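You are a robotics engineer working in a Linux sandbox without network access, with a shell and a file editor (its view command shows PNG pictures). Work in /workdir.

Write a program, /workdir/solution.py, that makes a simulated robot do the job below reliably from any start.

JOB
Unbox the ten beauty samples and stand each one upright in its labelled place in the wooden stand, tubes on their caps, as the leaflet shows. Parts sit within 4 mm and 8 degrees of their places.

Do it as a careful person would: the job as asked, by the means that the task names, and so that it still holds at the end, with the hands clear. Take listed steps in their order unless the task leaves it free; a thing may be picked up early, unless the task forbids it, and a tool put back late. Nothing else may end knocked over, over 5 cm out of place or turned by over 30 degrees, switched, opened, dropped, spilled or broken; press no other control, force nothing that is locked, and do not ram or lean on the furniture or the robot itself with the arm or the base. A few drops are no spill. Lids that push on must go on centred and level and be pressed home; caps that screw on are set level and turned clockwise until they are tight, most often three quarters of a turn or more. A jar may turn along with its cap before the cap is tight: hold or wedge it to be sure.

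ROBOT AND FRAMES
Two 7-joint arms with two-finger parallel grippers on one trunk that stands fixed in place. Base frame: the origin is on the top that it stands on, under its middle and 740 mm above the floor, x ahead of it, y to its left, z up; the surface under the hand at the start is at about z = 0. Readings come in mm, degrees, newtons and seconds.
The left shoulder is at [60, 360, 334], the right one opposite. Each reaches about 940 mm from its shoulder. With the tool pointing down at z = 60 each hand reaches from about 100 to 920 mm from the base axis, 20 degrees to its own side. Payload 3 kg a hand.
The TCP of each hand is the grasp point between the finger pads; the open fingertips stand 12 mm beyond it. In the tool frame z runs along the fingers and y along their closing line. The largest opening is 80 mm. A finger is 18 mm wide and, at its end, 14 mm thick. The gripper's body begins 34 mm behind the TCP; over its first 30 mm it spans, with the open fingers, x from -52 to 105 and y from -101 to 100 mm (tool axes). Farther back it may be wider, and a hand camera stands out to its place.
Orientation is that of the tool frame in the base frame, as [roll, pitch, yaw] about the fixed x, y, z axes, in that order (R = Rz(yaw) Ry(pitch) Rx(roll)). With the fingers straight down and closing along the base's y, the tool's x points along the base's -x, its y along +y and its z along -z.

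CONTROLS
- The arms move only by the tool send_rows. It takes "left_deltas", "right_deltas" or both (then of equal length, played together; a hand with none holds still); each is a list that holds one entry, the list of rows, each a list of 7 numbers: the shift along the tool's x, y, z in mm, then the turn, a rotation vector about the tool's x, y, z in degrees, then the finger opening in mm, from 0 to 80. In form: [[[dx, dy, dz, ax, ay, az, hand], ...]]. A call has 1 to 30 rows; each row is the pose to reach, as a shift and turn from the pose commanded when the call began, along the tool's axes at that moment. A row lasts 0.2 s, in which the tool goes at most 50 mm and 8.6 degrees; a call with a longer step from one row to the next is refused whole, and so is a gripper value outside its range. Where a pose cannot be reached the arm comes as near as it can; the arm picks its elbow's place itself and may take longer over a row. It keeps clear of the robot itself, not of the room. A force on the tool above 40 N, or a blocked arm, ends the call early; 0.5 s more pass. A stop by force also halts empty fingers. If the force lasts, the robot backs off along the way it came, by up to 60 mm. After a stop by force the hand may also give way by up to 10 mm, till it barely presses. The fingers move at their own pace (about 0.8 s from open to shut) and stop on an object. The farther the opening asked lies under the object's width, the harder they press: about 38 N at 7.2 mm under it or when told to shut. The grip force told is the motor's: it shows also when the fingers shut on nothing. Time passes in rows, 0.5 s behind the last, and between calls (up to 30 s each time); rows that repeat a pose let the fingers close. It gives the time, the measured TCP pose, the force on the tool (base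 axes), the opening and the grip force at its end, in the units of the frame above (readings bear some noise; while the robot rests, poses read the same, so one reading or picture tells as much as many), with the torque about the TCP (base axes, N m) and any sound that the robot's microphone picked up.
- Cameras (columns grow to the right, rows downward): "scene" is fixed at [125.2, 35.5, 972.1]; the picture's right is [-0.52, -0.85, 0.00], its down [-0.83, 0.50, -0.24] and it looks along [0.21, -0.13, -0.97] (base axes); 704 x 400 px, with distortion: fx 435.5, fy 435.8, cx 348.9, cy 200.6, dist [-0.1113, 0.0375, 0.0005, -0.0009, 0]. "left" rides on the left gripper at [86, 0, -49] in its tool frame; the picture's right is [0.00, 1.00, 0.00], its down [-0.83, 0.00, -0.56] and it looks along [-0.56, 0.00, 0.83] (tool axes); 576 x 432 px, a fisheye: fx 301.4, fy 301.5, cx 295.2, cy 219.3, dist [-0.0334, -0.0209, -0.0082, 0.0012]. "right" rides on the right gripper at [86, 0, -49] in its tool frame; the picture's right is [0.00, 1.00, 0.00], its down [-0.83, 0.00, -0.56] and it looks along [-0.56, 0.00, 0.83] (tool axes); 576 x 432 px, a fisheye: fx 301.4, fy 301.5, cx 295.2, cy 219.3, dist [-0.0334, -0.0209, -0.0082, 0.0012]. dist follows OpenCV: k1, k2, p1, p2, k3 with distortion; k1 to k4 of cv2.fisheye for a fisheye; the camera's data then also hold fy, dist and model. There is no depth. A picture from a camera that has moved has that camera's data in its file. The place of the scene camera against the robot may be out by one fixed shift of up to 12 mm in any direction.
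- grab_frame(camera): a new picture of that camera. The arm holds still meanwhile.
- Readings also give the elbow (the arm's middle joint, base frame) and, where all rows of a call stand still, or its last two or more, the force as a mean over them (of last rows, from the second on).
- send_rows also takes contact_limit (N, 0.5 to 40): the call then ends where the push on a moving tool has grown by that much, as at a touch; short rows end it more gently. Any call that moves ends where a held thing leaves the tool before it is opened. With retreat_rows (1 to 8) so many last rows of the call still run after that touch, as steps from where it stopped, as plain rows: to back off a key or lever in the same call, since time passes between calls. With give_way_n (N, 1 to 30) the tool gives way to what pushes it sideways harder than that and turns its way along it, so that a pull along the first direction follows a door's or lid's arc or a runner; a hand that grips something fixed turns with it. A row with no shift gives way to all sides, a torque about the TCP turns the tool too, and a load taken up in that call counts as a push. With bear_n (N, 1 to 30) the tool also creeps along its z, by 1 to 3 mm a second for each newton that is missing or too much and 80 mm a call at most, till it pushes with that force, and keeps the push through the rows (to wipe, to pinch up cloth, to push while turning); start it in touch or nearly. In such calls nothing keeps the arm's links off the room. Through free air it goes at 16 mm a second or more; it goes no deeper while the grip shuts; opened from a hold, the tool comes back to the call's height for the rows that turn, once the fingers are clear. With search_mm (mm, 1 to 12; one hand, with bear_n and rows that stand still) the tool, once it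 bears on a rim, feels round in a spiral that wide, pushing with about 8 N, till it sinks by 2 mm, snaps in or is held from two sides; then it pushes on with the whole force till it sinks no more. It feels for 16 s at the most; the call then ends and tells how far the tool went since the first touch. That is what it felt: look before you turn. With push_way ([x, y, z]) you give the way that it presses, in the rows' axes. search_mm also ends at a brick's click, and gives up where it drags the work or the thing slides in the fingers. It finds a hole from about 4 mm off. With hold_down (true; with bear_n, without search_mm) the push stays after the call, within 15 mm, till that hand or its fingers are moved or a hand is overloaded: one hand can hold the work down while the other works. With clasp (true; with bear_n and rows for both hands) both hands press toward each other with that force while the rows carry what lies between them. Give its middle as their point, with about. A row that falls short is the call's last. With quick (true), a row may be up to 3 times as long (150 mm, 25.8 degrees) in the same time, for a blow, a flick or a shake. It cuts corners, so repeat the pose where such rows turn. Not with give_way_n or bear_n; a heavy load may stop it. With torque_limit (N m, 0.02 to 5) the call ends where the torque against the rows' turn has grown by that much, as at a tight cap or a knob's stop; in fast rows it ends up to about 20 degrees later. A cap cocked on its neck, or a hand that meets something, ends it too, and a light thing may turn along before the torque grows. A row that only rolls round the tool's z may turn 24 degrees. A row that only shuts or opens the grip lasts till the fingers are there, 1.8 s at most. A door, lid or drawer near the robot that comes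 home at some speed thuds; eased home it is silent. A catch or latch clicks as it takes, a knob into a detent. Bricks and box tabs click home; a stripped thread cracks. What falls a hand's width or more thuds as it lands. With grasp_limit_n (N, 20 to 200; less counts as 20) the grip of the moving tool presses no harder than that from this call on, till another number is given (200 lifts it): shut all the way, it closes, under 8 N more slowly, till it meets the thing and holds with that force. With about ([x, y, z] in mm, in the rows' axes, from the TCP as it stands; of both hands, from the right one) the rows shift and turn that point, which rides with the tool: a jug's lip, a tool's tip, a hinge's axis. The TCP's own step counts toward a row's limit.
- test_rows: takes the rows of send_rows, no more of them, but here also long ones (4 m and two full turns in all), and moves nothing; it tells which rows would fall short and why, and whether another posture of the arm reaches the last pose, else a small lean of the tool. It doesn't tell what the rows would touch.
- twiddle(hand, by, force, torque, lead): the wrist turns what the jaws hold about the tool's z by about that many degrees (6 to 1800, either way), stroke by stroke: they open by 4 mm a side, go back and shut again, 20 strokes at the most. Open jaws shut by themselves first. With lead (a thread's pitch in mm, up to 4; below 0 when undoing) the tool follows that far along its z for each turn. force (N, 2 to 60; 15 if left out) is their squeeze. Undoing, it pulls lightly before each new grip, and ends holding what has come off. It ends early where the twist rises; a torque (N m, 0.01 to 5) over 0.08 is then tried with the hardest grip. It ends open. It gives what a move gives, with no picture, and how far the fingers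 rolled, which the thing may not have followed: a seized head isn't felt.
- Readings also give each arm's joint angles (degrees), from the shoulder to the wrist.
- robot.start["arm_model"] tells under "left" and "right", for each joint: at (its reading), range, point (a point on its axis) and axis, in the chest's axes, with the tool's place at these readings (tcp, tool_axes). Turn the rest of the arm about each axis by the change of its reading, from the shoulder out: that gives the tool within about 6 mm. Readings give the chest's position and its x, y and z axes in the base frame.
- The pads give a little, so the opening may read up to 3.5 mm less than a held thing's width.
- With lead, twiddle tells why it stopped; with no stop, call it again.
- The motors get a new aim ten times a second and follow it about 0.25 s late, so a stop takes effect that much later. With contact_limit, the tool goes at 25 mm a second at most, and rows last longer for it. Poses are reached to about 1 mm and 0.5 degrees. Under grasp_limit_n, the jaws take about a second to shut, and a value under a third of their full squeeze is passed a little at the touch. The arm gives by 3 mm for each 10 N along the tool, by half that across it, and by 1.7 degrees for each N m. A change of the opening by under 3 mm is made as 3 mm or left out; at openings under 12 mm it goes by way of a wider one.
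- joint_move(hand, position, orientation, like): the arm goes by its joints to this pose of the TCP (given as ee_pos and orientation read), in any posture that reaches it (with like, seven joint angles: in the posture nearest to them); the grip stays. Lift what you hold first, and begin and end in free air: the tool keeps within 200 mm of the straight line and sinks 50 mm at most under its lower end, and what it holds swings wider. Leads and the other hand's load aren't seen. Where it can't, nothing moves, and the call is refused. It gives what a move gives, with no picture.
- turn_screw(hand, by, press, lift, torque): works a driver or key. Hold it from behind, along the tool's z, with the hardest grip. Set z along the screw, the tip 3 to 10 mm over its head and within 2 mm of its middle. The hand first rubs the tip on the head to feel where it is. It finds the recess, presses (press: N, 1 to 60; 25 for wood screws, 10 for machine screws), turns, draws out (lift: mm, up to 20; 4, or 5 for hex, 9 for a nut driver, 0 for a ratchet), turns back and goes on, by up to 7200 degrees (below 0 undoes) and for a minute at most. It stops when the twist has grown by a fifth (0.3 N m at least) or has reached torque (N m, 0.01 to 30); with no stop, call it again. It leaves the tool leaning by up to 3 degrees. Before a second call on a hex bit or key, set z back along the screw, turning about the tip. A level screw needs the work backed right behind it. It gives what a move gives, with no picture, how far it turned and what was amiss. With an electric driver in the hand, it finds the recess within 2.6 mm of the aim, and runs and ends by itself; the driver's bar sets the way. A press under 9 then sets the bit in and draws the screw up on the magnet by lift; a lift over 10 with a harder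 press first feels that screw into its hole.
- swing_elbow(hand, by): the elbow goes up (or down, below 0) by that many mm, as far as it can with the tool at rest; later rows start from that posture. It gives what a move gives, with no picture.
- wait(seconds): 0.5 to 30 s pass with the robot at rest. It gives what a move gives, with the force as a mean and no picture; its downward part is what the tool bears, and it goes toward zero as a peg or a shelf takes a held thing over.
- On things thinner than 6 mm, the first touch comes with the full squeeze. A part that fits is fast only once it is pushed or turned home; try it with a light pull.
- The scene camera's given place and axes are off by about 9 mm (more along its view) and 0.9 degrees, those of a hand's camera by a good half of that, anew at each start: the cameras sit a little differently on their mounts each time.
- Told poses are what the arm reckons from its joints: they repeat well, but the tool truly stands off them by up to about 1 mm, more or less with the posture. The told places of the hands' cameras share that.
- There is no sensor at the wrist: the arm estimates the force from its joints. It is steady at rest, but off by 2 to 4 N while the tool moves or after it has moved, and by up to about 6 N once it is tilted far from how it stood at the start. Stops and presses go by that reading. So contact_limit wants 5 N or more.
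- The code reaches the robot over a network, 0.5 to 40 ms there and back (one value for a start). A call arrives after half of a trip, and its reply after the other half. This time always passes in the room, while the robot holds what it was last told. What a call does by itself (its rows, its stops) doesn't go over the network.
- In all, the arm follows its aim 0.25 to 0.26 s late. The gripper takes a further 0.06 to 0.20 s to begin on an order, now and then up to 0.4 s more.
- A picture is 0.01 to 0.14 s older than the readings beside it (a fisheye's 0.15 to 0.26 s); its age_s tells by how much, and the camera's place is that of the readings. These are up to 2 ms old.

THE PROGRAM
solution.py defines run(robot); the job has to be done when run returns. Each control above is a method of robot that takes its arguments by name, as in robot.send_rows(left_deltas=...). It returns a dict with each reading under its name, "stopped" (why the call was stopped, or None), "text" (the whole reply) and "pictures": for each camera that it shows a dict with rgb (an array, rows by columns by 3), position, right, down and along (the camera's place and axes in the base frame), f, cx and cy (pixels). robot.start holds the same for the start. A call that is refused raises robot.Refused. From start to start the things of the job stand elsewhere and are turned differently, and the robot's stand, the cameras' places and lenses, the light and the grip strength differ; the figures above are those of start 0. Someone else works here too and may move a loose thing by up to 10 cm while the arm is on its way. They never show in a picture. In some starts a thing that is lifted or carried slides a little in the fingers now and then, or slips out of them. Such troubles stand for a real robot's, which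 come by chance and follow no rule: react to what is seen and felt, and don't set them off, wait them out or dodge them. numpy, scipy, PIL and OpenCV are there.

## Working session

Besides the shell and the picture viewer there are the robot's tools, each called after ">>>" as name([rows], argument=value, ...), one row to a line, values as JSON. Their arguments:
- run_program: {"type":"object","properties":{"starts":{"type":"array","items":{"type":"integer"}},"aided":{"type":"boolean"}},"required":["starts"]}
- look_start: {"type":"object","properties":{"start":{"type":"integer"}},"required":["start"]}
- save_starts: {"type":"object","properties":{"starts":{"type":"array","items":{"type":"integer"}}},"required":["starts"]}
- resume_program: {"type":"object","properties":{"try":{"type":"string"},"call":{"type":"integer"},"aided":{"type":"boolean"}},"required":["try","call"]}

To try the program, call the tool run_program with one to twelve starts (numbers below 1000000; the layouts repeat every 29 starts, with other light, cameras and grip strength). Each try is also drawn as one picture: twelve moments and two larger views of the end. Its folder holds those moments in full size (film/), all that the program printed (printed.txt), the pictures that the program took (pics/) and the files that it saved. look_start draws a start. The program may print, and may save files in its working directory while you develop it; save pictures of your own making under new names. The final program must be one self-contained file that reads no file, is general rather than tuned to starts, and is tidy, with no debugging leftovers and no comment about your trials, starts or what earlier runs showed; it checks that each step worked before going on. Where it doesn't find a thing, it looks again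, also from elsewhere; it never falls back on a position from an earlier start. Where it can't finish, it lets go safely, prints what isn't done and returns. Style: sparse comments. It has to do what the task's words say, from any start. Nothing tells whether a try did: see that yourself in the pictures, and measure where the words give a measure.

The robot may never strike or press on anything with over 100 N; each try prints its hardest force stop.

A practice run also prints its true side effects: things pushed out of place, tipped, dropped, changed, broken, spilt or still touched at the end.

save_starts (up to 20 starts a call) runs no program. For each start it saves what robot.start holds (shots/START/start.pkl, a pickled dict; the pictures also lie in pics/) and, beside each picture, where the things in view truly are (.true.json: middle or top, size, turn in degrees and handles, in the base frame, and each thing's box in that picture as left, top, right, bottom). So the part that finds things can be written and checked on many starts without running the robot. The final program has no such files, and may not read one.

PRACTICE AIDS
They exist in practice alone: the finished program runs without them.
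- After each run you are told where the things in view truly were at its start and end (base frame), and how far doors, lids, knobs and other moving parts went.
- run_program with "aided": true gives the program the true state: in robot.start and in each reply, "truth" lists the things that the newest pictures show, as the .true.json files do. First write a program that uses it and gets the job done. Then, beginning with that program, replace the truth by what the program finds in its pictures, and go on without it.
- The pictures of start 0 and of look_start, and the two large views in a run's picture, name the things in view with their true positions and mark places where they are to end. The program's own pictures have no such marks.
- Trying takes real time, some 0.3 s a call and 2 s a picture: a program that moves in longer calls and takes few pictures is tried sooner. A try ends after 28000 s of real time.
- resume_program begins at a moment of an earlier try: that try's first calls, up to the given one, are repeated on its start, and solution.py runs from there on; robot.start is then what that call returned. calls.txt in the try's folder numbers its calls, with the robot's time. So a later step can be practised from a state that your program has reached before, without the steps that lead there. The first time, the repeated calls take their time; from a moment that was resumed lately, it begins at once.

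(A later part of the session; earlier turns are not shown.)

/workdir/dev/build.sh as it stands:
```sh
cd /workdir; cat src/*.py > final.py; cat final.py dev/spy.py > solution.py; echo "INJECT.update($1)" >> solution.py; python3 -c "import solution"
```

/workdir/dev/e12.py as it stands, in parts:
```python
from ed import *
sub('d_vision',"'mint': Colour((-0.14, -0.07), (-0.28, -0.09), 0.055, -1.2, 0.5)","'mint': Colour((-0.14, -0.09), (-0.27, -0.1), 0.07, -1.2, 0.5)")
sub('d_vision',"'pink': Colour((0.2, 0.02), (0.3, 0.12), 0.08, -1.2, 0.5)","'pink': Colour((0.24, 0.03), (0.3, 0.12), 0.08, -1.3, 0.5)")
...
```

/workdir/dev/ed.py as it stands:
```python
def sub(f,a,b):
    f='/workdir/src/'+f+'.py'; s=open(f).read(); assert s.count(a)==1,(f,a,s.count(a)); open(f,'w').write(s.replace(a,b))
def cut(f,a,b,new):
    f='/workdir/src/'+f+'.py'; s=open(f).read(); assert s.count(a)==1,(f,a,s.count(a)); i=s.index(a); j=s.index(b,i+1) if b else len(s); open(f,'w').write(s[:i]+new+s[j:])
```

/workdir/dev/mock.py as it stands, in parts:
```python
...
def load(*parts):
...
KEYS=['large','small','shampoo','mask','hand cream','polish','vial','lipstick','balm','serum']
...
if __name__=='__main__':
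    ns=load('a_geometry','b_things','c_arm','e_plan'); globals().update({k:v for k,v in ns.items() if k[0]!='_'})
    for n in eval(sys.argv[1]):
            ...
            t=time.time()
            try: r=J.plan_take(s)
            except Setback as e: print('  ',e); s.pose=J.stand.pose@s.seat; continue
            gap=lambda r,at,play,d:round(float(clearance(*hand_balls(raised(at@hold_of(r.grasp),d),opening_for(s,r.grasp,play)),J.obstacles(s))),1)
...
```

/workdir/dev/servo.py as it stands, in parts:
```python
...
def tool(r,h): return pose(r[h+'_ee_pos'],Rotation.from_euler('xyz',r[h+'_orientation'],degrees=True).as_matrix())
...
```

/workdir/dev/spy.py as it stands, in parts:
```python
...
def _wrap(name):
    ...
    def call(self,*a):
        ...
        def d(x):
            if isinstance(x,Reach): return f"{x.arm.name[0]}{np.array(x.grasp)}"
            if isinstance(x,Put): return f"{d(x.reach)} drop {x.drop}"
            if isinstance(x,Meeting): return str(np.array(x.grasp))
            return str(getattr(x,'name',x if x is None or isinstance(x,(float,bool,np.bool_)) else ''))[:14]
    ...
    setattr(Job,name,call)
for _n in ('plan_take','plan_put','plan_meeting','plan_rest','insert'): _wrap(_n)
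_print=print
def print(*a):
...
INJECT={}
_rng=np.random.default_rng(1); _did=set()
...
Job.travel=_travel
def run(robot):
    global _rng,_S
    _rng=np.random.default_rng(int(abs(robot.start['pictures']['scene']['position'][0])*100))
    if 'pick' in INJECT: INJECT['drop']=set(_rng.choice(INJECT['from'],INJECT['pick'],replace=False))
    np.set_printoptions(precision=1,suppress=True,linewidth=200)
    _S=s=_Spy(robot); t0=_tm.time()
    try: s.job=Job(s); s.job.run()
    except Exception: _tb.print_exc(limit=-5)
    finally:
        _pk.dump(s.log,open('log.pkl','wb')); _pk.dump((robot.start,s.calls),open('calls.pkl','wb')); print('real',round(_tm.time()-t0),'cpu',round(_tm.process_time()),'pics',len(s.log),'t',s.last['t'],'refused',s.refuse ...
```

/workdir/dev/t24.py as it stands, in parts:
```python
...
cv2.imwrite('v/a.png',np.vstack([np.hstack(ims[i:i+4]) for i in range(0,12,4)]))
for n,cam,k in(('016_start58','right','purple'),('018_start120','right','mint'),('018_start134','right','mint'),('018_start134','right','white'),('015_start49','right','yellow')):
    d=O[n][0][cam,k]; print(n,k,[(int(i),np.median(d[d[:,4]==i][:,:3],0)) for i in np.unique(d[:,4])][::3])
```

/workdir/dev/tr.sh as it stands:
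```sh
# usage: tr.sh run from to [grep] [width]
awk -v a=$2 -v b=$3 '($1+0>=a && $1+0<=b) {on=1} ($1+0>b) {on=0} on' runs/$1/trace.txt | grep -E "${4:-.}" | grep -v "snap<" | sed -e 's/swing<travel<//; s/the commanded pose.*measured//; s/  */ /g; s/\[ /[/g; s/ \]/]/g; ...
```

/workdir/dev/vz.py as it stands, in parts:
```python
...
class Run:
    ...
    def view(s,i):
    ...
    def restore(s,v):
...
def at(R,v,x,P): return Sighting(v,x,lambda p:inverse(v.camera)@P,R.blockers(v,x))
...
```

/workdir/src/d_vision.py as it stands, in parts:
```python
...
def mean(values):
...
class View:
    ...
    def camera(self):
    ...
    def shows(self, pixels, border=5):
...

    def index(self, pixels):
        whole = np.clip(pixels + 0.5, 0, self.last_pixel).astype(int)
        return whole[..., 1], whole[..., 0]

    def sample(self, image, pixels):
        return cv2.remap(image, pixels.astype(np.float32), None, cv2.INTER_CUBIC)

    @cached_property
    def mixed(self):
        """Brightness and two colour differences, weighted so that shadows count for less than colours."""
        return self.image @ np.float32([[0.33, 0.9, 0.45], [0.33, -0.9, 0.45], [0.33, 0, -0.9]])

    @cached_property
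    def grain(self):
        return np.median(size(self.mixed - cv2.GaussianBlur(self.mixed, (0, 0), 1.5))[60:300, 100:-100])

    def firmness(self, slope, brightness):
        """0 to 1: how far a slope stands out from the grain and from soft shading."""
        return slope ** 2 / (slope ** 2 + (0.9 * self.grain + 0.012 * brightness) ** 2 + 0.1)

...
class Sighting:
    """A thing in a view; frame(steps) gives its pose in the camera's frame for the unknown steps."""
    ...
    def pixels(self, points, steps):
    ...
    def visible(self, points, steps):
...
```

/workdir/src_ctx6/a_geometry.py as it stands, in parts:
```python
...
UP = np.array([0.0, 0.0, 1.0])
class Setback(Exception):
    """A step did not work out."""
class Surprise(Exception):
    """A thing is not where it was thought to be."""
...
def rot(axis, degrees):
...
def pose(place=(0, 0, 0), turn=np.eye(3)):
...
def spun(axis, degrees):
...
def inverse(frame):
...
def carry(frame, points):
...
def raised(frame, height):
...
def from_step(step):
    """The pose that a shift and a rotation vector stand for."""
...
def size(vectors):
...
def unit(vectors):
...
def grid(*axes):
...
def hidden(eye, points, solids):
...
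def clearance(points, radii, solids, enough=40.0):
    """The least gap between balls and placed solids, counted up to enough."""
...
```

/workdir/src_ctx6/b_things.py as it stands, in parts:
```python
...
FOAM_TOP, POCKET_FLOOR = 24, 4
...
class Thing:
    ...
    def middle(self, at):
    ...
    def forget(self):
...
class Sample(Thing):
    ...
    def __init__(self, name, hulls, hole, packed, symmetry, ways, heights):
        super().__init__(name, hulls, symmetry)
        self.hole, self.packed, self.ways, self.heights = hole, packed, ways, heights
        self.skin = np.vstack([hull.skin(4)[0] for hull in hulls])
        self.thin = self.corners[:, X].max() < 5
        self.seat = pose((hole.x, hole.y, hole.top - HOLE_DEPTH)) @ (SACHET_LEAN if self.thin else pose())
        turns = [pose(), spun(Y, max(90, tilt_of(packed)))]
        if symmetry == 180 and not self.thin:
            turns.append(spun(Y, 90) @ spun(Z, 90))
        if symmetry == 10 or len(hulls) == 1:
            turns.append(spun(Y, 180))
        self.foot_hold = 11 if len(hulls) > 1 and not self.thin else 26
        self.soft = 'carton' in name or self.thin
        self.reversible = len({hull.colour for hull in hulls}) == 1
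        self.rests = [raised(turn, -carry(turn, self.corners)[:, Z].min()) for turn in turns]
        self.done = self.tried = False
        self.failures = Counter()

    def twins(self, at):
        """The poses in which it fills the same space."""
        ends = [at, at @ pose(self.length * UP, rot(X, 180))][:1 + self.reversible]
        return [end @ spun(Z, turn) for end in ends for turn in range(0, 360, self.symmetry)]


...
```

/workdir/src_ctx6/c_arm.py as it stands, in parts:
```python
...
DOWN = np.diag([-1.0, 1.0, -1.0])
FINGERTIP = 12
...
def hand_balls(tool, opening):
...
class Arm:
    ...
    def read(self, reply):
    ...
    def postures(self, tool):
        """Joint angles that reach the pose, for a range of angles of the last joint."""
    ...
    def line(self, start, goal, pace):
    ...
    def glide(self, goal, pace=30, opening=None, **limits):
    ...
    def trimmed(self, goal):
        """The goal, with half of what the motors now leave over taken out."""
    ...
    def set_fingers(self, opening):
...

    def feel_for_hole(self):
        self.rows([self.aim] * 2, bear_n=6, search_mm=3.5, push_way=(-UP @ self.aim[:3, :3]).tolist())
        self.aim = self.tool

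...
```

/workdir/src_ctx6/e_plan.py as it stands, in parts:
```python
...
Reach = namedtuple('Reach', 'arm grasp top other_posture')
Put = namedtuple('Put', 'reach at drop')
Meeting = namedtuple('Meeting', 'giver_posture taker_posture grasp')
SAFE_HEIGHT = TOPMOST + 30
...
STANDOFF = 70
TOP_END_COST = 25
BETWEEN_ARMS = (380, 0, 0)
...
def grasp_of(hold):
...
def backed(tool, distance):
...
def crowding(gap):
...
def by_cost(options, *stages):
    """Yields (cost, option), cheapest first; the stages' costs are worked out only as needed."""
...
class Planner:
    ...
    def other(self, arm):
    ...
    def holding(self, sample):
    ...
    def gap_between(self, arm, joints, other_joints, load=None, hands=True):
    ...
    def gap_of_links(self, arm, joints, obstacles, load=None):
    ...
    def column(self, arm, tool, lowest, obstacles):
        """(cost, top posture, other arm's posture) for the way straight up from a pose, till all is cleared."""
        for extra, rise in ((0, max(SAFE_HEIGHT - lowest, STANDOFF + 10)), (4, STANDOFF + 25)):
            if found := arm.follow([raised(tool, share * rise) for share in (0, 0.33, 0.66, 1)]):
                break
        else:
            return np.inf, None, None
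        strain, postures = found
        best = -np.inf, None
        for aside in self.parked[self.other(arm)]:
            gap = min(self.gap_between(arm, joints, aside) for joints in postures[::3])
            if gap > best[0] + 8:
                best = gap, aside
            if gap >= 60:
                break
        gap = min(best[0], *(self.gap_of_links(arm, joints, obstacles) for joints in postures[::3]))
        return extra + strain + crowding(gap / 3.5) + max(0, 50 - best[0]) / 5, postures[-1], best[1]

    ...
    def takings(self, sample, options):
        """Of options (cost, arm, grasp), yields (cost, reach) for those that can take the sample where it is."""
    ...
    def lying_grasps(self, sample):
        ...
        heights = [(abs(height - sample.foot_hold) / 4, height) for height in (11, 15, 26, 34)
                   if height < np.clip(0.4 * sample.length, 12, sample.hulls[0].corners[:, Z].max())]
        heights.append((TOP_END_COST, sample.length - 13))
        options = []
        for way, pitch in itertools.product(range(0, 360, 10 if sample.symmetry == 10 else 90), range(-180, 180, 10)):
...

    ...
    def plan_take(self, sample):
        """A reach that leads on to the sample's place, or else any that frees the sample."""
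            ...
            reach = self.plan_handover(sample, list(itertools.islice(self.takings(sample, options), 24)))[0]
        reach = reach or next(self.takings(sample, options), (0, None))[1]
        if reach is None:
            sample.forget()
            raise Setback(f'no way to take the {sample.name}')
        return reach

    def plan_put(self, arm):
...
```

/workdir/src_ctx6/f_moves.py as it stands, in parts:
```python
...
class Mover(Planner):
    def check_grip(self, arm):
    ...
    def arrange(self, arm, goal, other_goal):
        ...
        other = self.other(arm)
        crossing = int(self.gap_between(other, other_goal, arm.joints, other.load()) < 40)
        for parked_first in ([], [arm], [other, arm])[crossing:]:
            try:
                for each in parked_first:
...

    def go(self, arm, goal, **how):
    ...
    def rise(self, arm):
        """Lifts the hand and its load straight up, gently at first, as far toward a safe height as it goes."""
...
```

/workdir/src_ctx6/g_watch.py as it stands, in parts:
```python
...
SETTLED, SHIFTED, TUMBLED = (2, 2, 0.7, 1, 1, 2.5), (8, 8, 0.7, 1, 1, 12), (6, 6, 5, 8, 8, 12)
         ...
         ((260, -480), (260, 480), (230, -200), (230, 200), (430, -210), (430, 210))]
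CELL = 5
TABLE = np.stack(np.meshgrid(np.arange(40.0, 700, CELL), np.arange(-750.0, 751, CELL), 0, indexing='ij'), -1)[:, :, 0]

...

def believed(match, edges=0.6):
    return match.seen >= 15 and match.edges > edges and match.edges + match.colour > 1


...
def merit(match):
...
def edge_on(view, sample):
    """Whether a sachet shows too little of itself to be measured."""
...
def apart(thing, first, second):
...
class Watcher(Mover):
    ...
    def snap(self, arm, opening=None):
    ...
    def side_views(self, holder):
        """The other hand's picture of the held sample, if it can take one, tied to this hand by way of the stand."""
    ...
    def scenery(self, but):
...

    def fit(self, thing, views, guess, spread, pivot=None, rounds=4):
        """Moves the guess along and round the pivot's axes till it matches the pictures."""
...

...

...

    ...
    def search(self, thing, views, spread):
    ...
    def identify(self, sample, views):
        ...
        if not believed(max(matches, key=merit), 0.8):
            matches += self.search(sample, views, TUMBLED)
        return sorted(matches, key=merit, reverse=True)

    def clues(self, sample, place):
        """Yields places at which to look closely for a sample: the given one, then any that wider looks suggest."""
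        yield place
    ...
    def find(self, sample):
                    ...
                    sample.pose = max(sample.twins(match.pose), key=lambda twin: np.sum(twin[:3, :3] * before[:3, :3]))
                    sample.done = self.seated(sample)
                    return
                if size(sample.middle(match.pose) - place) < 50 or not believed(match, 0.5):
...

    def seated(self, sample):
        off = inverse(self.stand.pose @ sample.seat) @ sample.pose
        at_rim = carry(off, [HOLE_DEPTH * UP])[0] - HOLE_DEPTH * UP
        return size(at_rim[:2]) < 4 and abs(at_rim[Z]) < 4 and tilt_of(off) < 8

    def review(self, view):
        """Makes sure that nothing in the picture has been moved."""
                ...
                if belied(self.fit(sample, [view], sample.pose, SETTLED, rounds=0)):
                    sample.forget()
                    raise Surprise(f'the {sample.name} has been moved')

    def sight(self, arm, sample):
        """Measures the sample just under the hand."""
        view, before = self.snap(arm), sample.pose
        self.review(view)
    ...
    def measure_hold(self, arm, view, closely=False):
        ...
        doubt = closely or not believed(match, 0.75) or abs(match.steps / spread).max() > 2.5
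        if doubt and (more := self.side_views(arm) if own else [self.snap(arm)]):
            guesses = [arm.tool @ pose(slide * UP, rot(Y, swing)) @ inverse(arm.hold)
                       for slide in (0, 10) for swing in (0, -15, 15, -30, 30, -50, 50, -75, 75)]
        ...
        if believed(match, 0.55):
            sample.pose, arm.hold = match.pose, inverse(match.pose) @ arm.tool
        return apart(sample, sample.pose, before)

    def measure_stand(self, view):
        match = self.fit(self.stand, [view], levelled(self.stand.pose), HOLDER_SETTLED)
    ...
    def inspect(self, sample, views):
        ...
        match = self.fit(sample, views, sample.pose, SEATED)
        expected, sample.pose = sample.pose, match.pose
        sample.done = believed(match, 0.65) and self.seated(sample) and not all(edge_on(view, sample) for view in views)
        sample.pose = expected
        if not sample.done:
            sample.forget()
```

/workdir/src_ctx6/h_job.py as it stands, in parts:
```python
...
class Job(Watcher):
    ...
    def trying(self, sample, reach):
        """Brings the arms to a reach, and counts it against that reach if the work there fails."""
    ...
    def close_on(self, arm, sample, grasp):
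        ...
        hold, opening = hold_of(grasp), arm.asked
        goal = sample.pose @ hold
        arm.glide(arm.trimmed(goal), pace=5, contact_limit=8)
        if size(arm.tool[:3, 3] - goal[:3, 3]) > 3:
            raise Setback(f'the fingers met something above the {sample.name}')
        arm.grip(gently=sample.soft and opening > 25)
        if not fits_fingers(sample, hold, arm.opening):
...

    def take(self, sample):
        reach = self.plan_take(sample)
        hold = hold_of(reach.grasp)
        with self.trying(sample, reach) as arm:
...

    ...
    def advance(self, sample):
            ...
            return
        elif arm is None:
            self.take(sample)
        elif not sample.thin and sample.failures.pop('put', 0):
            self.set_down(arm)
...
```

View /workdir/v/a.png

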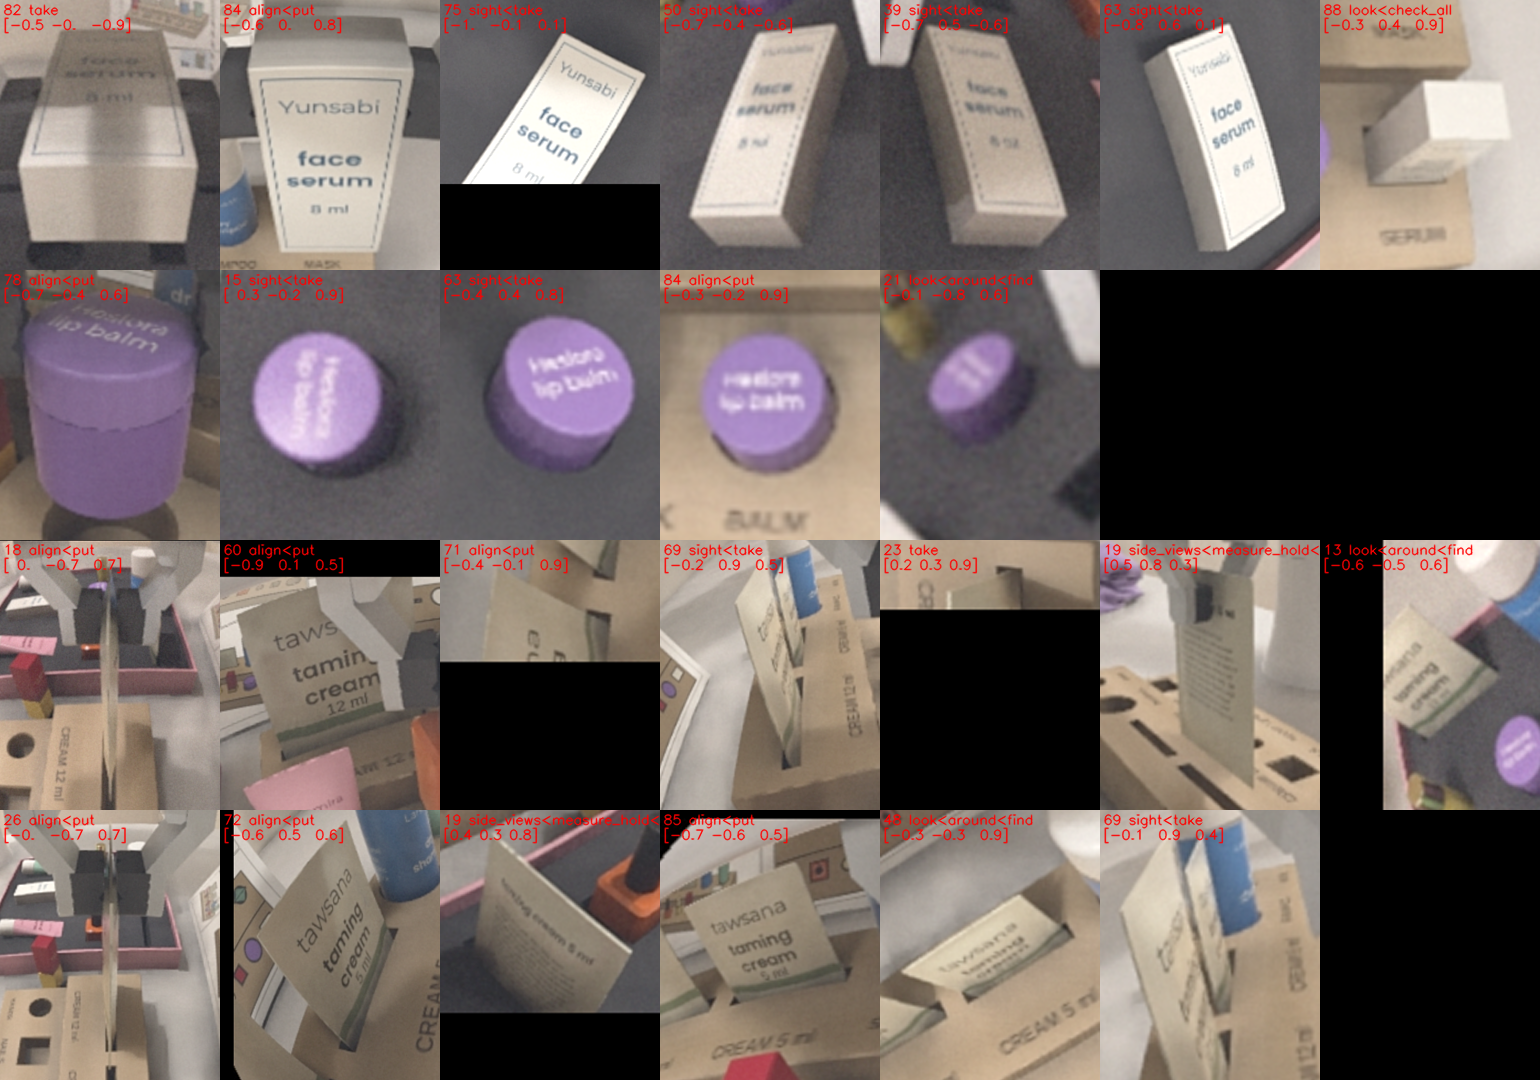

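```bash
cd /workdir; cat > dev/t26.py <<'EOF'
from vz import *
rows=[]
for name in ('018_start121','016_start83','018_start117'):
    R=Run(name); row=[]
    for k,sgn in ((9,-1),(9,1),(0,-1),(0,1),(1,-1),(1,1)):
        x=R.J.samples[k]; W=x.corners[:,1].max(); L=x.length; h=300; w=int(h*2*W/L)
        yy,zz=np.meshgrid(np.linspace(W,-W,w)*-sgn,np.linspace(L,0,h)); d=10.2 if k==9 else np.maximum(0.6,x.corners[:,0].max()*np.sin(np.pi*zz/L)*np.sqrt(np.maximum(0,1-(yy/W)**2)))
        pts=np.stack([sgn*d+0*yy,yy,zz],-1); acc=np.zeros((h,w,3)); wt=np.zeros((h,w))
        for i,(t,cam,r) in enumerate(R.L):
            P=r['extra']['poses'][x.name]
            if P is None or i<12 or 'find' in t: continue
            for a in R.J.arms: a.read(r['state'])
            for a,(hh,H) in r['extra']['holds'].items():
                if hh==x.name: P=R.A[a].tool@inverse(H)
            eye=(inverse(P)@R.A[cam].tool@R.A[cam].mount)[:3,3]-L/2*UP
            q=sgn*unit(eye)[0]/size(eye)*100
            if q<0.15: continue
            v=R.view(i); R.restore(v); sg=at(R,v,x,P); px=sg.pixels(pts.reshape(-1,3),np.zeros(6)).reshape(h,w,2)
            sub=pts[::6,::6]; vis=v.shows(px[::6,::6])&~hidden(v.camera[:3,3],carry(P,sub.reshape(-1,3)),sg.blockers).reshape(sub.shape[:2])
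            vis=cv2.resize(vis.astype(np.uint8),(w,h),interpolation=cv2.INTER_NEAREST)*q
            better=vis>wt; acc[better]=v.sample(v.image,px)[better]; wt=np.maximum(wt,vis)
        im=np.ascontiguousarray((acc[...,::-1]*1.2).clip(0,255).astype(np.uint8))
        for f in range(1,10): cv2.line(im,(0,h*f//10),(8,h*f//10),(0,0,255),1)
        row.append(im)
    rows.append(np.hstack(row))
cv2.imwrite('v/a.png',np.vstack(rows))
EOF
dev/py dev/t26.py
```

```text
(no output)
```

View /workdir/v/a.png

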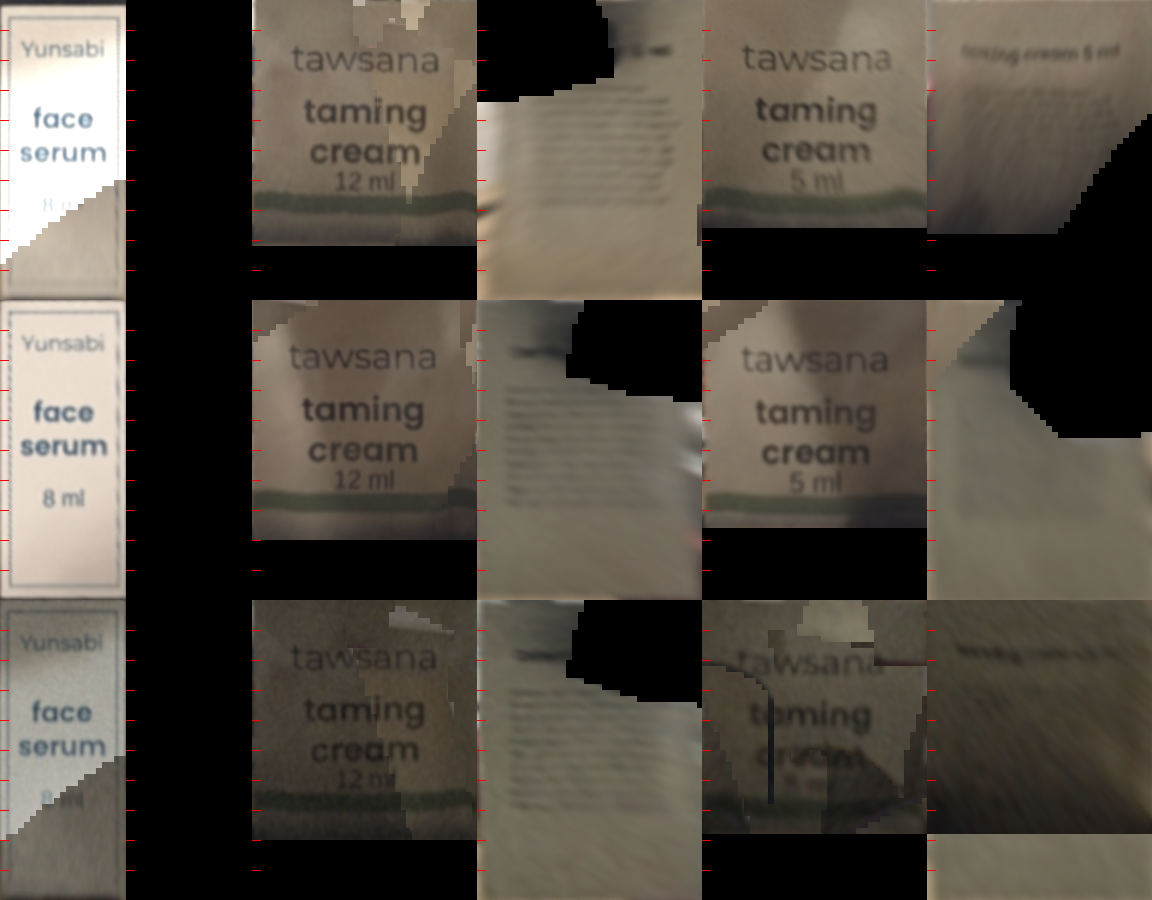

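```bash
cd /workdir; cat > dev/t27.py <<'EOF'
from vz import *
from collections import defaultdict
def zone(x):
    if x.symmetry==10: return [(grid(range(-10,11,2),range(-10,11,2),[x.length]),UP)]
    W=x.corners[:,1].max(); d=x.corners[:,0].max()*(0.6 if x.thin else 1)+.3
    return [(grid([s*d],np.linspace(-.55,.55,20)*W,np.linspace(.77,.88,6)*x.length),np.array([s,0,0])) for s in(-1,1)]
D=defaultdict(list)
for name in ('018_start121','016_start83','018_start117','018_start134','016_start58'):
    R=Run(name)
    for i,(t,cam,r) in enumerate(R.L[:130]):
        if i<10: continue
        v=R.view(i); R.restore(v); hp=abs(v.light-cv2.GaussianBlur(v.light,(0,0),2.5)); hp2=abs(cv2.GaussianBlur(v.light,(0,0),.8)-cv2.GaussianBlur(v.light,(0,0),2.5))
        for a,(hh,H) in r['extra']['holds'].items():
            for x in R.J.samples:
                if hh==x.name: x.pose=R.A[a].tool@inverse(H)
        for k in(0,1,8,9):
            x=R.J.samples[k]
            if x.pose is None: continue
            tr=[q for n,q in v.truth.items() if KEYS[k] in n and 'leaflet' not in n]
            if not tr or size(x.middle(x.pose)-tr[0]['centre'])>2.5: continue
            for f,P in enumerate((x.pose,x.pose@pose(x.length*UP,rot(X,180)))):
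                sg=at(R,v,x,P); eye=(inverse(P)@v.camera)[:3,3]
                for j,(pts,nrm) in enumerate(zone(x)):
                    c=unit(eye-pts.mean(0))@nrm; d=size(eye-pts.mean(0))
                    if c<.3 or d>330: continue
                    ok=sg.visible(pts,np.zeros(6))
                    if ok.mean()<.6: continue
                    ix=v.index(sg.pixels(pts[ok],np.zeros(6))); D[min(k,1) if k<2 else k,f,j].append((hp2[ix].mean(),np.percentile(hp2[ix],60),c,d,v.grain,v.light[ix].mean()))
pickle.dump(dict(D),open('v/ink.pkl','wb'))
for k in sorted(D):
    d=np.array(D[k]); print(k,len(d),(np.percentile(d[:,0],[2,10,30,50,70,90,98])*1000).round(),(np.percentile(d[:,1],[2,10,30,50,70,90,98])*1000).round())
EOF
dev/py dev/t27.py
```

```text
(0, 0, 0) 125 [22. 25. 31. 32. 35. 39. 43.] [22. 26. 29. 32. 35. 39. 41.]
(0, 0, 1) 2 [35. 35. 37. 38. 39. 40. 41.] [33. 34. 35. 37. 39. 40. 41.]
(0, 1, 1) 5 [4. 4. 5. 6. 6. 7. 7.] [4. 4. 5. 6. 6. 8. 8.]
(1, 0, 0) 96 [26. 27. 32. 35. 38. 42. 45.] [25. 30. 33. 36. 38. 43. 47.]
(1, 0, 1) 3 [42. 42. 42. 43. 43. 44. 44.] [41. 41. 42. 42. 43. 44. 44.]
(1, 1, 1) 1 [10. 10. 10. 10. 10. 10. 10.] [12. 12. 12. 12. 12. 12. 12.]
(8, 0, 0) 199 [21. 26. 32. 35. 38. 43. 72.] [20. 25. 32. 36. 39. 44. 76.]
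(9, 0, 0) 168 [ 6. 17. 21. 23. 25. 29. 37.] [ 7. 17. 21. 23. 24. 29. 35.]
(9, 0, 1) 4 [14. 14. 15. 29. 44. 48. 50.] [15. 15. 16. 30. 44. 48. 50.]
(9, 1, 0) 132 [ 1.  2.  3.  5.  8. 17. 27.] [ 1.  2.  3.  5.  7. 13. 23.]
(9, 1, 1) 3 [ 8. 11. 16. 21. 22. 22. 22.] [ 8. 10. 16. 21. 22. 23. 23.]
```

```bash
cd /workdir; grep -n -B3 -A1 REFUSED runs/018_start121/trace.txt | head -12 | cut -c1-260; grep -A4 REFUSED runs/018_start121/trace.txt | tail -5 | cut -c1-220; cat dev/t19.py; grep -n '!!!' runs/018_start127/trace.txt | head -5; grep -c . runs/018_start127/calls.txt; grep -n '!!!' runs/018_start142/trace.txt
```

```text
627-381 PIC 86 l snap<put
628-    fit measure_stand<put stand v1 e0.97 c0.89 s0.02 n533 [-0.5 -0.3  0.5  0.   0.   0. ] at[ 303.9 -219.6   23.5] err[-2.1  0.4  0.5] tilt0/0
629-    fit inspect<put serum carton v1 e0.94 c0.59 s0.01 n146 [-0.7 -0.1  0.7  0.  -0.2 -0.4] at[ 273.8 -342.1   46.6] err[-2.2 -0.1  0.6] tilt0/0
630:  REFUSED swing<travel<_travel<arrange<look<check_all right [-55. -20.   0. 135.   0.  65. -45.] it found no way there; nothing moved
631-382 t635.9 join r swing<swing<travel<_travel<arrange<look<check_all p[ 450.7 -563.5  365.1] q[-26 -20  -2 135   0  65 -45] F[-0.7, 0.3, 1.1] op41.0  
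632:  REFUSED swing<swing<travel<_travel<arrange<look<check_all right [-55. -20.   0. 135.   0.  65. -45.] it found no way there; nothing moved
633:  REFUSED swing<swing<swing<travel<_travel<arrange<look<check_all right [-40. -20.  -1. 135.  -0.  65. -45.] it found no way there; nothing moved
634-383 t637.5 send r swing<swing<swing<travel<_travel<arrange<look<check_all p[ 390.7 -650.   364.7] q[-29 -20 -11 135  -4  65 -41] F[-2.1, 0.4, 1.4] op41.0  
635:  REFUSED swing<swing<swing<travel<_travel<arrange<look<check_all right [-55. -20.   0. 135.   0.  65. -45.] it found no way there; nothing moved
636:  REFUSED swing<swing<swing<swing<travel<_travel<arrange<look<check_all right [-42. -20.  -6. 135.  -2.  65. -43.] it found no way there; nothing moved
637-384 t638.8 send r swing<swing<swing<swing<travel<_travel<arrange<look<check_all p[ 353.3 -687.4  365.1] q[-28 -21 -18 135  -7  66 -39] F[-0.9, 0.0, 1.7] op41.0  
638:  REFUSED swing<swing<swing<swing<travel<_travel<arrange<look<check_all right [-55. -20.   0. 135.   0.  65. -45.] it found no way there; nothing moved
  REFUSED swing<swing<swing<swing<travel<_travel<arrange<look<check_all right [-48. -14. -25. 137.  -2.  61. -32.] it found no way there; nothing moved
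397 t657.9 join l swing<travel<_travel<arrange<look<check_all p[532.3   0.1 367. ] q[ 26  14  17  94 -15  84  43] F[-1.2, 0.8, -1.0] op35.5  
398 t660.5 join l swing<travel<_travel<arrange<look<check_all p[467.7 452.5 478.6] q[-16 -23  10 121 -16  87  10] F[-1.0, 1.5, -0.8] op35.5  
399 t662.6 join l swing<travel<_travel<arrange<look<check_all p[312.2 720.1 365. ] q[-57 -20   2 135   0  65 -45] F[-0.7, 1.3, 0.0] op35.5  
400 t664.5 join r swing<travel<_travel<arrange<look<check_all p[ 500.9 -359.1  364.7] q[  2 -20  -1 135  -1  65 -44] F[-0.5, 1.0, 2.1] op41.0  
from vz import *
R=Run(sys.argv[1]); J=R.J; x=J.samples[int(sys.argv[2])]; call=int(sys.argv[3])
i=[i for i,(t,c,r) in enumerate(R.L) if r['call']>call][0]; v=R.view(i); R.restore(v)
if x.pose is None: x.pose=v.extra['last'][x.name]
print(x.pose)
room,posture=J.reaches(x,x.pose,4.5)
O=J.lying_grasps(x); print(len(O)); seen=set()
sup,nb=J.supports(),J.neighbours(x)
for c,a,g in sorted(O,key=lambda o:o[0]):
    if a is J.arms[0] and g[:3] not in seen:
        b=hand_balls(x.pose@hold_of(g),opening_for(x,g,4.5)); cl=[clearance(*b,[s]) for s in sup]
        if min(cl)<1 and g.back<11: continue
        seen.add(g[:3]); tool=x.pose@hold_of(g); print(tuple(g),f'room {room(g):.1f} {np.argmin(cl)} {min(cl):.1f}',[(round(posture(a,g)[0],1),len(a.postures(tool))) for a in J.arms])
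        if len(seen)>12: break
ims=[show(R,R.view(k),x,x.pose,H=400,W=500) for k in (i-2,i-1)]
R=Run('018_start134'); ks=[i for i,(t,c,r) in enumerate(R.L) if 'around<find' in t][:2]
for k in ks:
    v=R.view(k); R.restore(v); x=R.J.samples[3]; P=R.J.stand.pose@x.seat; ims.append(show(R,v,x,P,H=400,W=300,gain=1))
    sg=at(R,v,x,P); inner,_=sg.patches(np.zeros(6),200); px=sg.pixels(inner.points,np.zeros(6))[inner.colours=='mint']; print(v.arm.name,v.arm.grey,np.percentile(v.tint[v.index(px)],[20,50,80],axis=0).T,np.percentile(v.light[v.index(px)],[20,50,80]))
cv2.imwrite('/workdir/v/a.png',np.hstack(ims))
291:!!! 171 rise<take stopped in row 8 (right hand): the held thing left the tool; the commanded pose is now the 
292:!!! the mask tube left the fingers
326:!!! no way to take the mask tube
341:!!! no way to take the mask tube
356:!!! no way to take the mask tube
596
205:!!! the small sachet has slid in the fingers
316:!!! the small sachet has slid in the fingers
430:!!! 238 close_on<take  {'right hand out of reach, approached as far as the arm can': "row 6 (row 6: the arm would
431:!!! the fingers met something above the mask tube
464:!!! 260 close_on<take  {'right hand out of reach, approached as far as the arm can': "row 6 (row 6: the arm would
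465:!!! the fingers met something above the mask tube
500:!!! the fingers missed the mask tube
584:!!! 344 rise<take stopped in row 8 (left hand): the held thing left the tool; the commanded pose is now the  {'heard': 'thud'}
585:!!! the mask tube left the fingers
1012:!!! All ten samples stand in their places.
1013:!!! real 929 cpu 194 pics 126 t 1066.3 refused 3
```

```bash
cd /workdir; cat > dev/e13.py <<'EOF'
from ed import *
# --- things: headings
sub('b_things',"""        self.done = self.tried = False
        self.failures = Counter()

    def twins(self, at):
        \"\"\"The poses in which it fills the same space.\"\"\"
        ends = [at, at @ pose(self.length * UP, rot(X, 180))][:1 + self.reversible]
        return [end @ spun(Z, turn) for end in ends for turn in range(0, 360, self.symmetry)]
""","""        self.flips = [end @ spun(Z, turn) for end in (pose(), pose(self.length * UP, rot(X, 180))) for turn in (0, 180)]
        self.printed = np.array([1, 1 if self.thin or hole.round else -1, -1, -1])
        self.ink = 3.0 * self.printed
        self.done = self.tried = False
        self.failures = Counter()

    def twins(self, at):
        \"\"\"The poses in which it fills the same space.\"\"\"
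        ends = self.flips[:1 + 2 * self.reversible:2]
        return [at @ end @ spun(Z, turn) for end in ends for turn in range(0, 360, self.symmetry)]

    def heading(self):
        \"\"\"Points on the print that marks its top, and their normal; printed tells which flips of it bear print.\"\"\"
        if self.hole.round:
            return grid(range(-10, 11, 2), range(-10, 11, 2), [self.length]), UP
        depth, width, length = self.corners.max(0)
        return grid([-depth], np.linspace(-0.55, 0.55, 20) * width, np.linspace(0.77, 0.88, 6) * length), -np.eye(3)[X]
""")
sub('d_vision',"""    def firmness(""","""    @cached_property
    def fine_detail(self):
        return abs(cv2.GaussianBlur(self.light, (0, 0), 0.8) - cv2.GaussianBlur(self.light, (0, 0), 2.5))

    def firmness(""")
sub('g_watch',"""    def fit(self, thing, views""","""    def read_print(self, sample, views):
        \"\"\"Tells top from foot by the print where the shape does not; tells whether the pose had to be flipped.\"\"\"
        if not sample.reversible:
            return False
        points, normal = sample.heading()
        for view, (index, flip) in itertools.product(views, enumerate(sample.flips)):
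            frame = inverse(view.camera) @ sample.pose @ flip
            sighting, toward = Sighting(view, sample, lambda _: frame, self.scenery(sample)), inverse(frame)[:3, 3] - points.mean(0)
            seen = sighting.visible(points, None)
            if unit(toward) @ normal > 0.3 and size(toward) < 330 and seen.mean() > 0.6:
                detail = np.median(view.fine_detail[view.index(sighting.pixels(points[seen], None))])
                sample.ink[index] += np.clip((detail - 0.012) / 0.008, -1, 1)
        orders = np.arange(4)[:, None] ^ np.arange(4)
        best = np.argmax(sample.ink[orders] @ sample.printed - (0, 1, 1.1, 1.1))
        sample.pose, sample.ink = sample.pose @ sample.flips[best], sample.ink[orders[best]]
        if arm := self.holding(sample):
            arm.hold = inverse(sample.pose) @ arm.tool
        return best > 0

    def fit(self, thing, views""")
# --- settle on rests
sub('g_watch',"""            matches += self.search(sample, views, TUMBLED)
        return sorted(matches, key=merit, reverse=True)
""","""            matches += self.search(sample, views, TUMBLED)
        matches.sort(key=merit, reverse=True)
        flat = self.fit(sample, views, at_rest(sample, matches[0].pose), SETTLED)
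        return [flat] * int(merit(flat) > merit(matches[0]) - 0.03 and not self.seated(sample, matches[0].pose)) + matches
""")
sub('g_watch',"""def believed(""","""def at_rest(sample, at):
    \"\"\"The nearest pose in which the sample simply rests on the table, the foam or the stand.\"\"\"
    ups = np.array([twin[Z, :3] for rest in sample.rests for twin in sample.twins(rest)]) @ at[:3, :3].T
    lean = np.cross(ups[ups[:, Z].argmax()], UP)
    middle = pose(sample.middle(at))
    at = middle @ pose(turn=Rotation.from_rotvec(unit(lean) * np.arcsin(size(lean))).as_matrix()) @ inverse(middle) @ at
    return raised(at, min(LEVELS - carry(at, sample.corners)[:, Z].min(), key=abs))


def believed(""")
sub('g_watch',"CELL = 5\n","LEVELS = np.array([0, POCKET_FLOOR, FOAM_TOP, 28, 46])\nCELL = 5\n")
sub('g_watch',"""    def seated(self, sample):
        off = inverse(self.stand.pose @ sample.seat) @ sample.pose
""","""    def seated(self, sample, at):
        off = inverse(self.stand.pose @ sample.seat) @ at
""")
sub('g_watch',"""                    sample.done = self.seated(sample)
                    return""","""                    sample.ink *= apart(sample, sample.pose, before) < 15
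                    self.read_print(sample, views)
                    sample.done = self.seated(sample, sample.pose)
                    return""")
sub('g_watch',"""        expected, sample.pose = sample.pose, match.pose
        sample.done = believed(match, 0.65) and self.seated(sample) and not all(edge_on(view, sample) for view in views)
        sample.pose = expected
        if not sample.done:
""","""        shown = believed(match, 0.65) and not all(edge_on(view, sample) for view in views)
        sample.done = shown and self.seated(sample, match.pose) and not self.read_print(sample, views)
        if not sample.done:
""")
sub('g_watch',"""            sample.forget()
            raise Surprise(f'the {sample.name} has been moved')

    def measure_hold""","""            sample.forget()
            raise Surprise(f'the {sample.name} has been moved')
        if self.read_print(sample, [view]):
            raise Surprise(f'the {sample.name} lies the other way round')

    def measure_hold""")
sub('g_watch',"""            sample.pose, arm.hold = match.pose, inverse(match.pose) @ arm.tool
        return""","""            sample.pose, arm.hold = match.pose, inverse(match.pose) @ arm.tool
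            if self.read_print(sample, [view] + more):
                raise Surprise(f'the {sample.name} is held the other way round')
        return""")
sub('g_watch',"""        if doubt and (more := self.side_views(arm) if own else [self.snap(arm)]):
""","""        more = [] if not doubt else self.side_views(arm) if own else [self.snap(arm)]
        if more:
""")
# --- planning
sub('e_plan',"""        heights.append((TOP_END_COST, sample.length - 13))
""","""        heights += [(REGRASP_COST + abs(height - sample.length / 2) / 5, height)
                    for height in np.arange(sample.length - 12, heights[-1][1] + 4, -8)]
""")
sub('e_plan',"TOP_END_COST = 25","REGRASP_COST = 22")
sub('e_plan',"""        gap = min(best[0], *(self.gap_of_links(arm, joints, obstacles) for joints in postures[::3]))
""","""        gap = min(best[0] * (best[0] > 12), *(self.gap_of_links(arm, joints, obstacles) for joints in postures[::3]))
""")
sub('e_plan',"""        reach = reach or next(self.takings(sample, options), (0, None))[1]
        if reach is None:
            sample.forget()
            raise Setback(f'no way to take the {sample.name}')
        return reach
""","""        return reach or next(self.takings(sample, options), (0, None))[1]

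    def plan_drag(self, sample):
        \"\"\"A way to press on a sample that the fingers cannot get round, and to draw it into the open.\"\"\"
        skin, obstacles = carry(sample.pose, sample.skin), self.obstacles(sample)
        beside = [(at, hull) for at, hull in obstacles if carry(at, hull.corners)[:, Z].max() > skin[:, Z].min() + 4]
        middle = sample.middle(sample.pose)
        spot = np.r_[middle[:2], skin[size((skin - middle)[:, :2]) < 9, Z].max()]
        options = []
        for bearing, distance in grid(range(0, 360, 20), (35, 60)):
            shift = rot(Z, bearing) @ (distance, 0, 0)
            gaps = [clearance(skin + share * shift, 0, beside, 25) for share in np.linspace(0, 1, 5)]
            cost = 25 - gaps[-1] + distance / 15 + size(spot + shift - BETWEEN_ARMS) / 40
            if min(gaps) > min(gaps[0], 2) - 1.5:
                options += [(cost + abs(lean) / 5, (arm, pose(spot, rot(Z, turn) @ rot(Y, lean) @ DOWN), shift, []))
                            for arm in self.arms for turn, lean in grid(range(0, 360, 30), (0, -15, 15))]

        def room(arm, tip, shift, found):
            return crowding(min(clearance(*hand_balls(pose(share * shift) @ backed(tip, FINGERTIP), 0), obstacles, 8)
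                                for share in (0, 0.5, 1)))

        def posture(arm, tip, shift, found):
            tool = backed(tip, FINGERTIP)
            cost, *postures = self.column(arm, tool, skin[:, Z].min(), obstacles)
            found.append(Drag(Reach(arm, grasp_of(inverse(sample.pose) @ tool), *postures), tool, shift))
            return cost + self.column(arm, pose(shift) @ tool, skin[:, Z].min(), obstacles)[0]

        for _, (*_, found) in by_cost(options, room, posture):
            return found[0]
        sample.forget()
        raise Setback(f'no way to get at the {sample.name}')
""")
sub('e_plan',"Meeting = namedtuple","Drag = namedtuple('Drag', 'reach tool shift')\nMeeting = namedtuple")
sub('f_moves',"""        crossing = int(self.gap_between(other, other_goal, arm.joints, other.load()) < 40)
        for parked_first in ([], [arm], [other, arm])[crossing:]:
""","""        across = arm.side * arm.tool[Y, 3] < 0 and self.gap_between(other, other.joints, arm.joints, hands=False) < 40
        crossing = across or self.gap_between(other, other_goal, arm.joints, other.load()) < 40
        for parked_first in ([], [arm], [other, arm])[int(crossing):]:
""")
# --- job
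sub('h_job',"""    def take(self, sample):
        reach = self.plan_take(sample)
        hold""","""    def drag(self, sample):
        drag = self.plan_drag(sample)
        with self.trying(sample, drag.reach) as arm:
            self.review(self.snap(arm, 0))
            self.go(arm, raised(drag.tool, 15))
            arm.glide(raised(drag.tool, -5), pace=2, contact_limit=6)
            arm.rows(arm.line(arm.aim, pose(drag.shift) @ arm.aim, 3), bear_n=8, push_way=arm.downward())
            arm.aim, sample.pose = arm.tool, pose(drag.shift * 0.7) @ sample.pose
            sample.forget()
            self.rise(arm)

    def take(self, sample, reach):
        hold""")
sub('h_job',"""        elif arm is None:
            self.take(sample)
""","""        elif arm is None and (reach := self.plan_take(sample)):
            self.take(sample, reach)
        elif arm is None:
            self.drag(sample)
""")
sub('h_job',"""        goal = sample.pose @ hold
        arm.glide(arm.trimmed(goal), pace=5, contact_limit=8)
        if size(arm.tool[:3, 3] - goal[:3, 3]) > 3:
""","""        goal = sample.pose @ hold
        flat = sample.thin and abs(sample.pose[Z, X]) > 0.9 and not self.holding(sample)
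        arm.glide(raised(arm.trimmed(goal), -3 * flat), pace=2 if flat else 5, contact_limit=6 if flat else 8)
        if size(arm.tool[:3, 3] - goal[:3, 3]) > 3 + flat:
""")
sub('c_arm',"""    def feel_for_hole(self):
        self.rows([self.aim] * 2, bear_n=6, search_mm=3.5, push_way=(-UP @ self.aim[:3, :3]).tolist())
""","""    def downward(self):
        return (-UP @ self.aim[:3, :3]).tolist()

    def feel_for_hole(self):
        self.rows([self.aim] * 2, bear_n=6, search_mm=3.5, push_way=self.downward())
""")
EOF
dev/py dev/e13.py
python3 - <<'EOF'
s=open('/workdir/dev/spy.py').read()
s=s.replace("for _n in ('plan_take',","for _n in ('plan_drag','plan_take',")
s=s.replace("            if isinstance(x,Meeting)","            if isinstance(x,Drag): return f'{x.reach.arm.name} {x.tool[:3,3]} {x.shift}'\n            if isinstance(x,Meeting)")
s=s.replace("def run(robot):","""_rise=Job.rise
def _rise2(self,arm):
    s=arm.held
    if s and self.samples.index(s) in INJECT.get('drop',()) and ('d',s.name) not in _did and _rng.uniform()<INJECT.get('lift',0.7):
        _did.add(('d',s.name)); h=_rng.uniform(40,140); g=raised(arm.aim,h); arm.rows(arm.line(arm.aim,raised(arm.aim,25),7)+arm.line(raised(arm.aim,25),g,30)); print('INJ drop at lift',s.name,round(h))
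        arm.rows([pose(_rng.normal(0,INJECT.get('kick',12),3)*(1,1,0)+20*UP)@arm.aim@from_step(np.r_[0,0,0,_rng.normal(0,3,3).clip(-4,4)])]*2,[min(80,arm.opening+8)]*2); arm.set_fingers(min(80,arm.opening+12)); arm.set_fingers(0); self.check_grip(arm)
    return _rise(self,arm)
Job.rise=_rise2
def run(robot):""")
open('/workdir/dev/spy.py','w').write(s)
s=open('/workdir/dev/mock.py').read()
s=s.replace("""            try: r=J.plan_take(s)
            except Setback as e: print('  ',e); s.pose=J.stand.pose@s.seat; continue""","""            r=J.plan_take(s)
            if not r: print('   NO TAKE',s.name); s.pose=J.stand.pose@s.seat; continue""")
open('/workdir/dev/mock.py','w').write(s)
EOF
sh dev/build.sh; (dev/py dev/mock.py "[14,15,18,20,24,25]" > v/m1.txt &  dev/py dev/mock.py "[26,27,28,0,3,19]" > v/m2.txt; wait); cat v/m1.txt v/m2.txt | sed 's/\[[^]]*\]//g' | cut -c1-150
```

```text
layout 14 
  mask tube     7.4s take r(0, -80, 11, 4) gap 4.2 arms 27  meet put l(90, 0, 88, 0) gap 17.0 arms 80 turn 0 drop 0 
  scent vial    5.1s take l(150, -12, 56, 0) gap 20.5 arms 512  put l(330, -12, 56, 0) gap 8.2 arms 76 turn 180 drop 0 
  lip balm      8.5s take l(330, 0, 42, 0) gap 10.0 arms 463  put l(330, 0, 42, 0) gap 2.2 arms 75 turn 0 drop 0 
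layout 15 
  lip balm      8.5s take l(330, 0, 42, 0) gap 10.0 arms 303  put l(330, 0, 42, 0) gap 2.2 arms 36 turn 0 drop 0 
  serum carton  3.5s take l(0, -100, 26, 6) gap 2.5 arms 80  meet put r(270, 72, 62, 0) gap 9.3 arms 503 turn 0 drop 0 
layout 18 
layout 20 
layout 24 
layout 25 
  lipstick      2.3s take l(0, -12, 64, 0) gap 6.6 arms 80  put l(0, -12, 64, 0) gap 6.3 arms 15 turn 0 drop 8 
  lip balm      7.7s take l(330, 0, 42, 0) gap 10.0 arms 303  put l(330, 0, 42, 0) gap 2.2 arms 36 turn 0 drop 0 
  serum carton  3.4s take l(0, -100, 26, 6) gap 2.5 arms 80  meet put r(270, 72, 62, 0) gap 9.3 arms 503 turn 0 drop 0 
layout 26 
layout 27 
  mask tube     8.5s take r(0, -80, 11, 4) gap 4.2 arms 27  meet put l(90, 0, 88, 0) gap 17.0 arms 80 turn 0 drop 0 
  lip balm      8.7s take l(330, 0, 42, 0) gap 10.0 arms 463  put l(330, 0, 42, 0) gap 2.2 arms 75 turn 0 drop 0 
layout 28 
layout 0 
  lip balm      8.8s take l(330, 0, 42, 0) gap 10.0 arms 346  put l(330, 0, 42, 0) gap 2.2 arms 75 turn 0 drop 0 
layout 3 
  lip balm      7.6s take l(330, 0, 42, 0) gap 10.0 arms 346  put l(330, 0, 42, 0) gap 2.2 arms 75 turn 0 drop 0 
layout 19 
  lip balm      7.8s take l(330, 0, 42, 0) gap 10.0 arms 341  put l(330, 0, 42, 0) gap 2.2 arms 37 turn 0 drop 0 
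```

```bash
cd /workdir; dev/py dev/mock.py "[26,28]" a | grep -E "layout|mask|carton" | cut -c1-200; grep -E "== plan_take mask|== plan_meet" runs/018_start142/trace.txt; sh dev/tr.sh 018_start142 262 290 "close_on|sight|!!!" 170
```

```text
layout 26 [ 306. -120.]
  mask tube    11.5s take r(0, -90, 59, 10) gap 3.8 arms 31 [60 39 15 85 -1 60 72] meet put l(90, 0, 88, 0) gap 17.0 arms 80 turn 0 drop 0 [  35   29   35   96  -18   61 -195]
  serum carton  5.4s take r(0, -90, 26, 6) gap 4.0 arms 53 [ 63  21  11 114  -6  45  78] meet put l(0, 0, 62, 0) gap 13.9 arms 59 turn 0 drop 0 [ 56  23  16 105  -7  54  75]
layout 28 [ 306. -120.]
  mask tube    11.7s take r(0, -90, 59, 10) gap 3.8 arms 31 [60 39 15 85 -1 60 72] meet put l(90, 0, 88, 0) gap 17.0 arms 80 turn 0 drop 0 [  35   29   35   96  -18   61 -195]
  serum carton  5.7s take r(0, -90, 26, 6) gap 4.0 arms 53 [ 63  22  12 113  -6  46  78] meet put l(0, 0, 62, 0) gap 13.9 arms 60 turn 0 drop 0 [ 56  23  16 105  -7  54  75]
  == plan_take mask tube -> r[  0 -70  15  11   0] 15.7s
  == plan_take mask tube -> r[  0 -70  15  10   0] 17.6s
  == plan_take mask tube -> r[180.  90.  82.  11.   0.] 28.2s
  == plan_take mask tube -> r[180  80  11  10   0] 27.3s
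  == plan_meeting right -> None 1.1s
  == plan_take mask tube -> l[  0 -90  11  10   0] 2.8s
  == plan_take mask tube -> l[   0 -100   11   11    0] 3.5s
  == plan_meeting left -> [270  12  82   0   0] 1.5s
  == plan_meeting right -> [ 0  0 68  0  0] 1.2s
  == plan_meeting right -> [ 0  0 62  0  0] 1.5s
 fit sight<take mask tube v1 e0.95 c0.77 s0.11 n228 at[246. 314.8 35.1] err[1. -0.2 2.1] tilt99/99
282 t469.3 send r close_on<take p[281.8 314.4 41.1]  op50.1 
283 t471.0 send r grip<close_on<take p[282.1 315.1 42.]  op0.0 
284 t472.3 send r sf<close_on<take p[281.9 314.9 40.5]  op49.8 
!!! the fingers missed the mask tube
```

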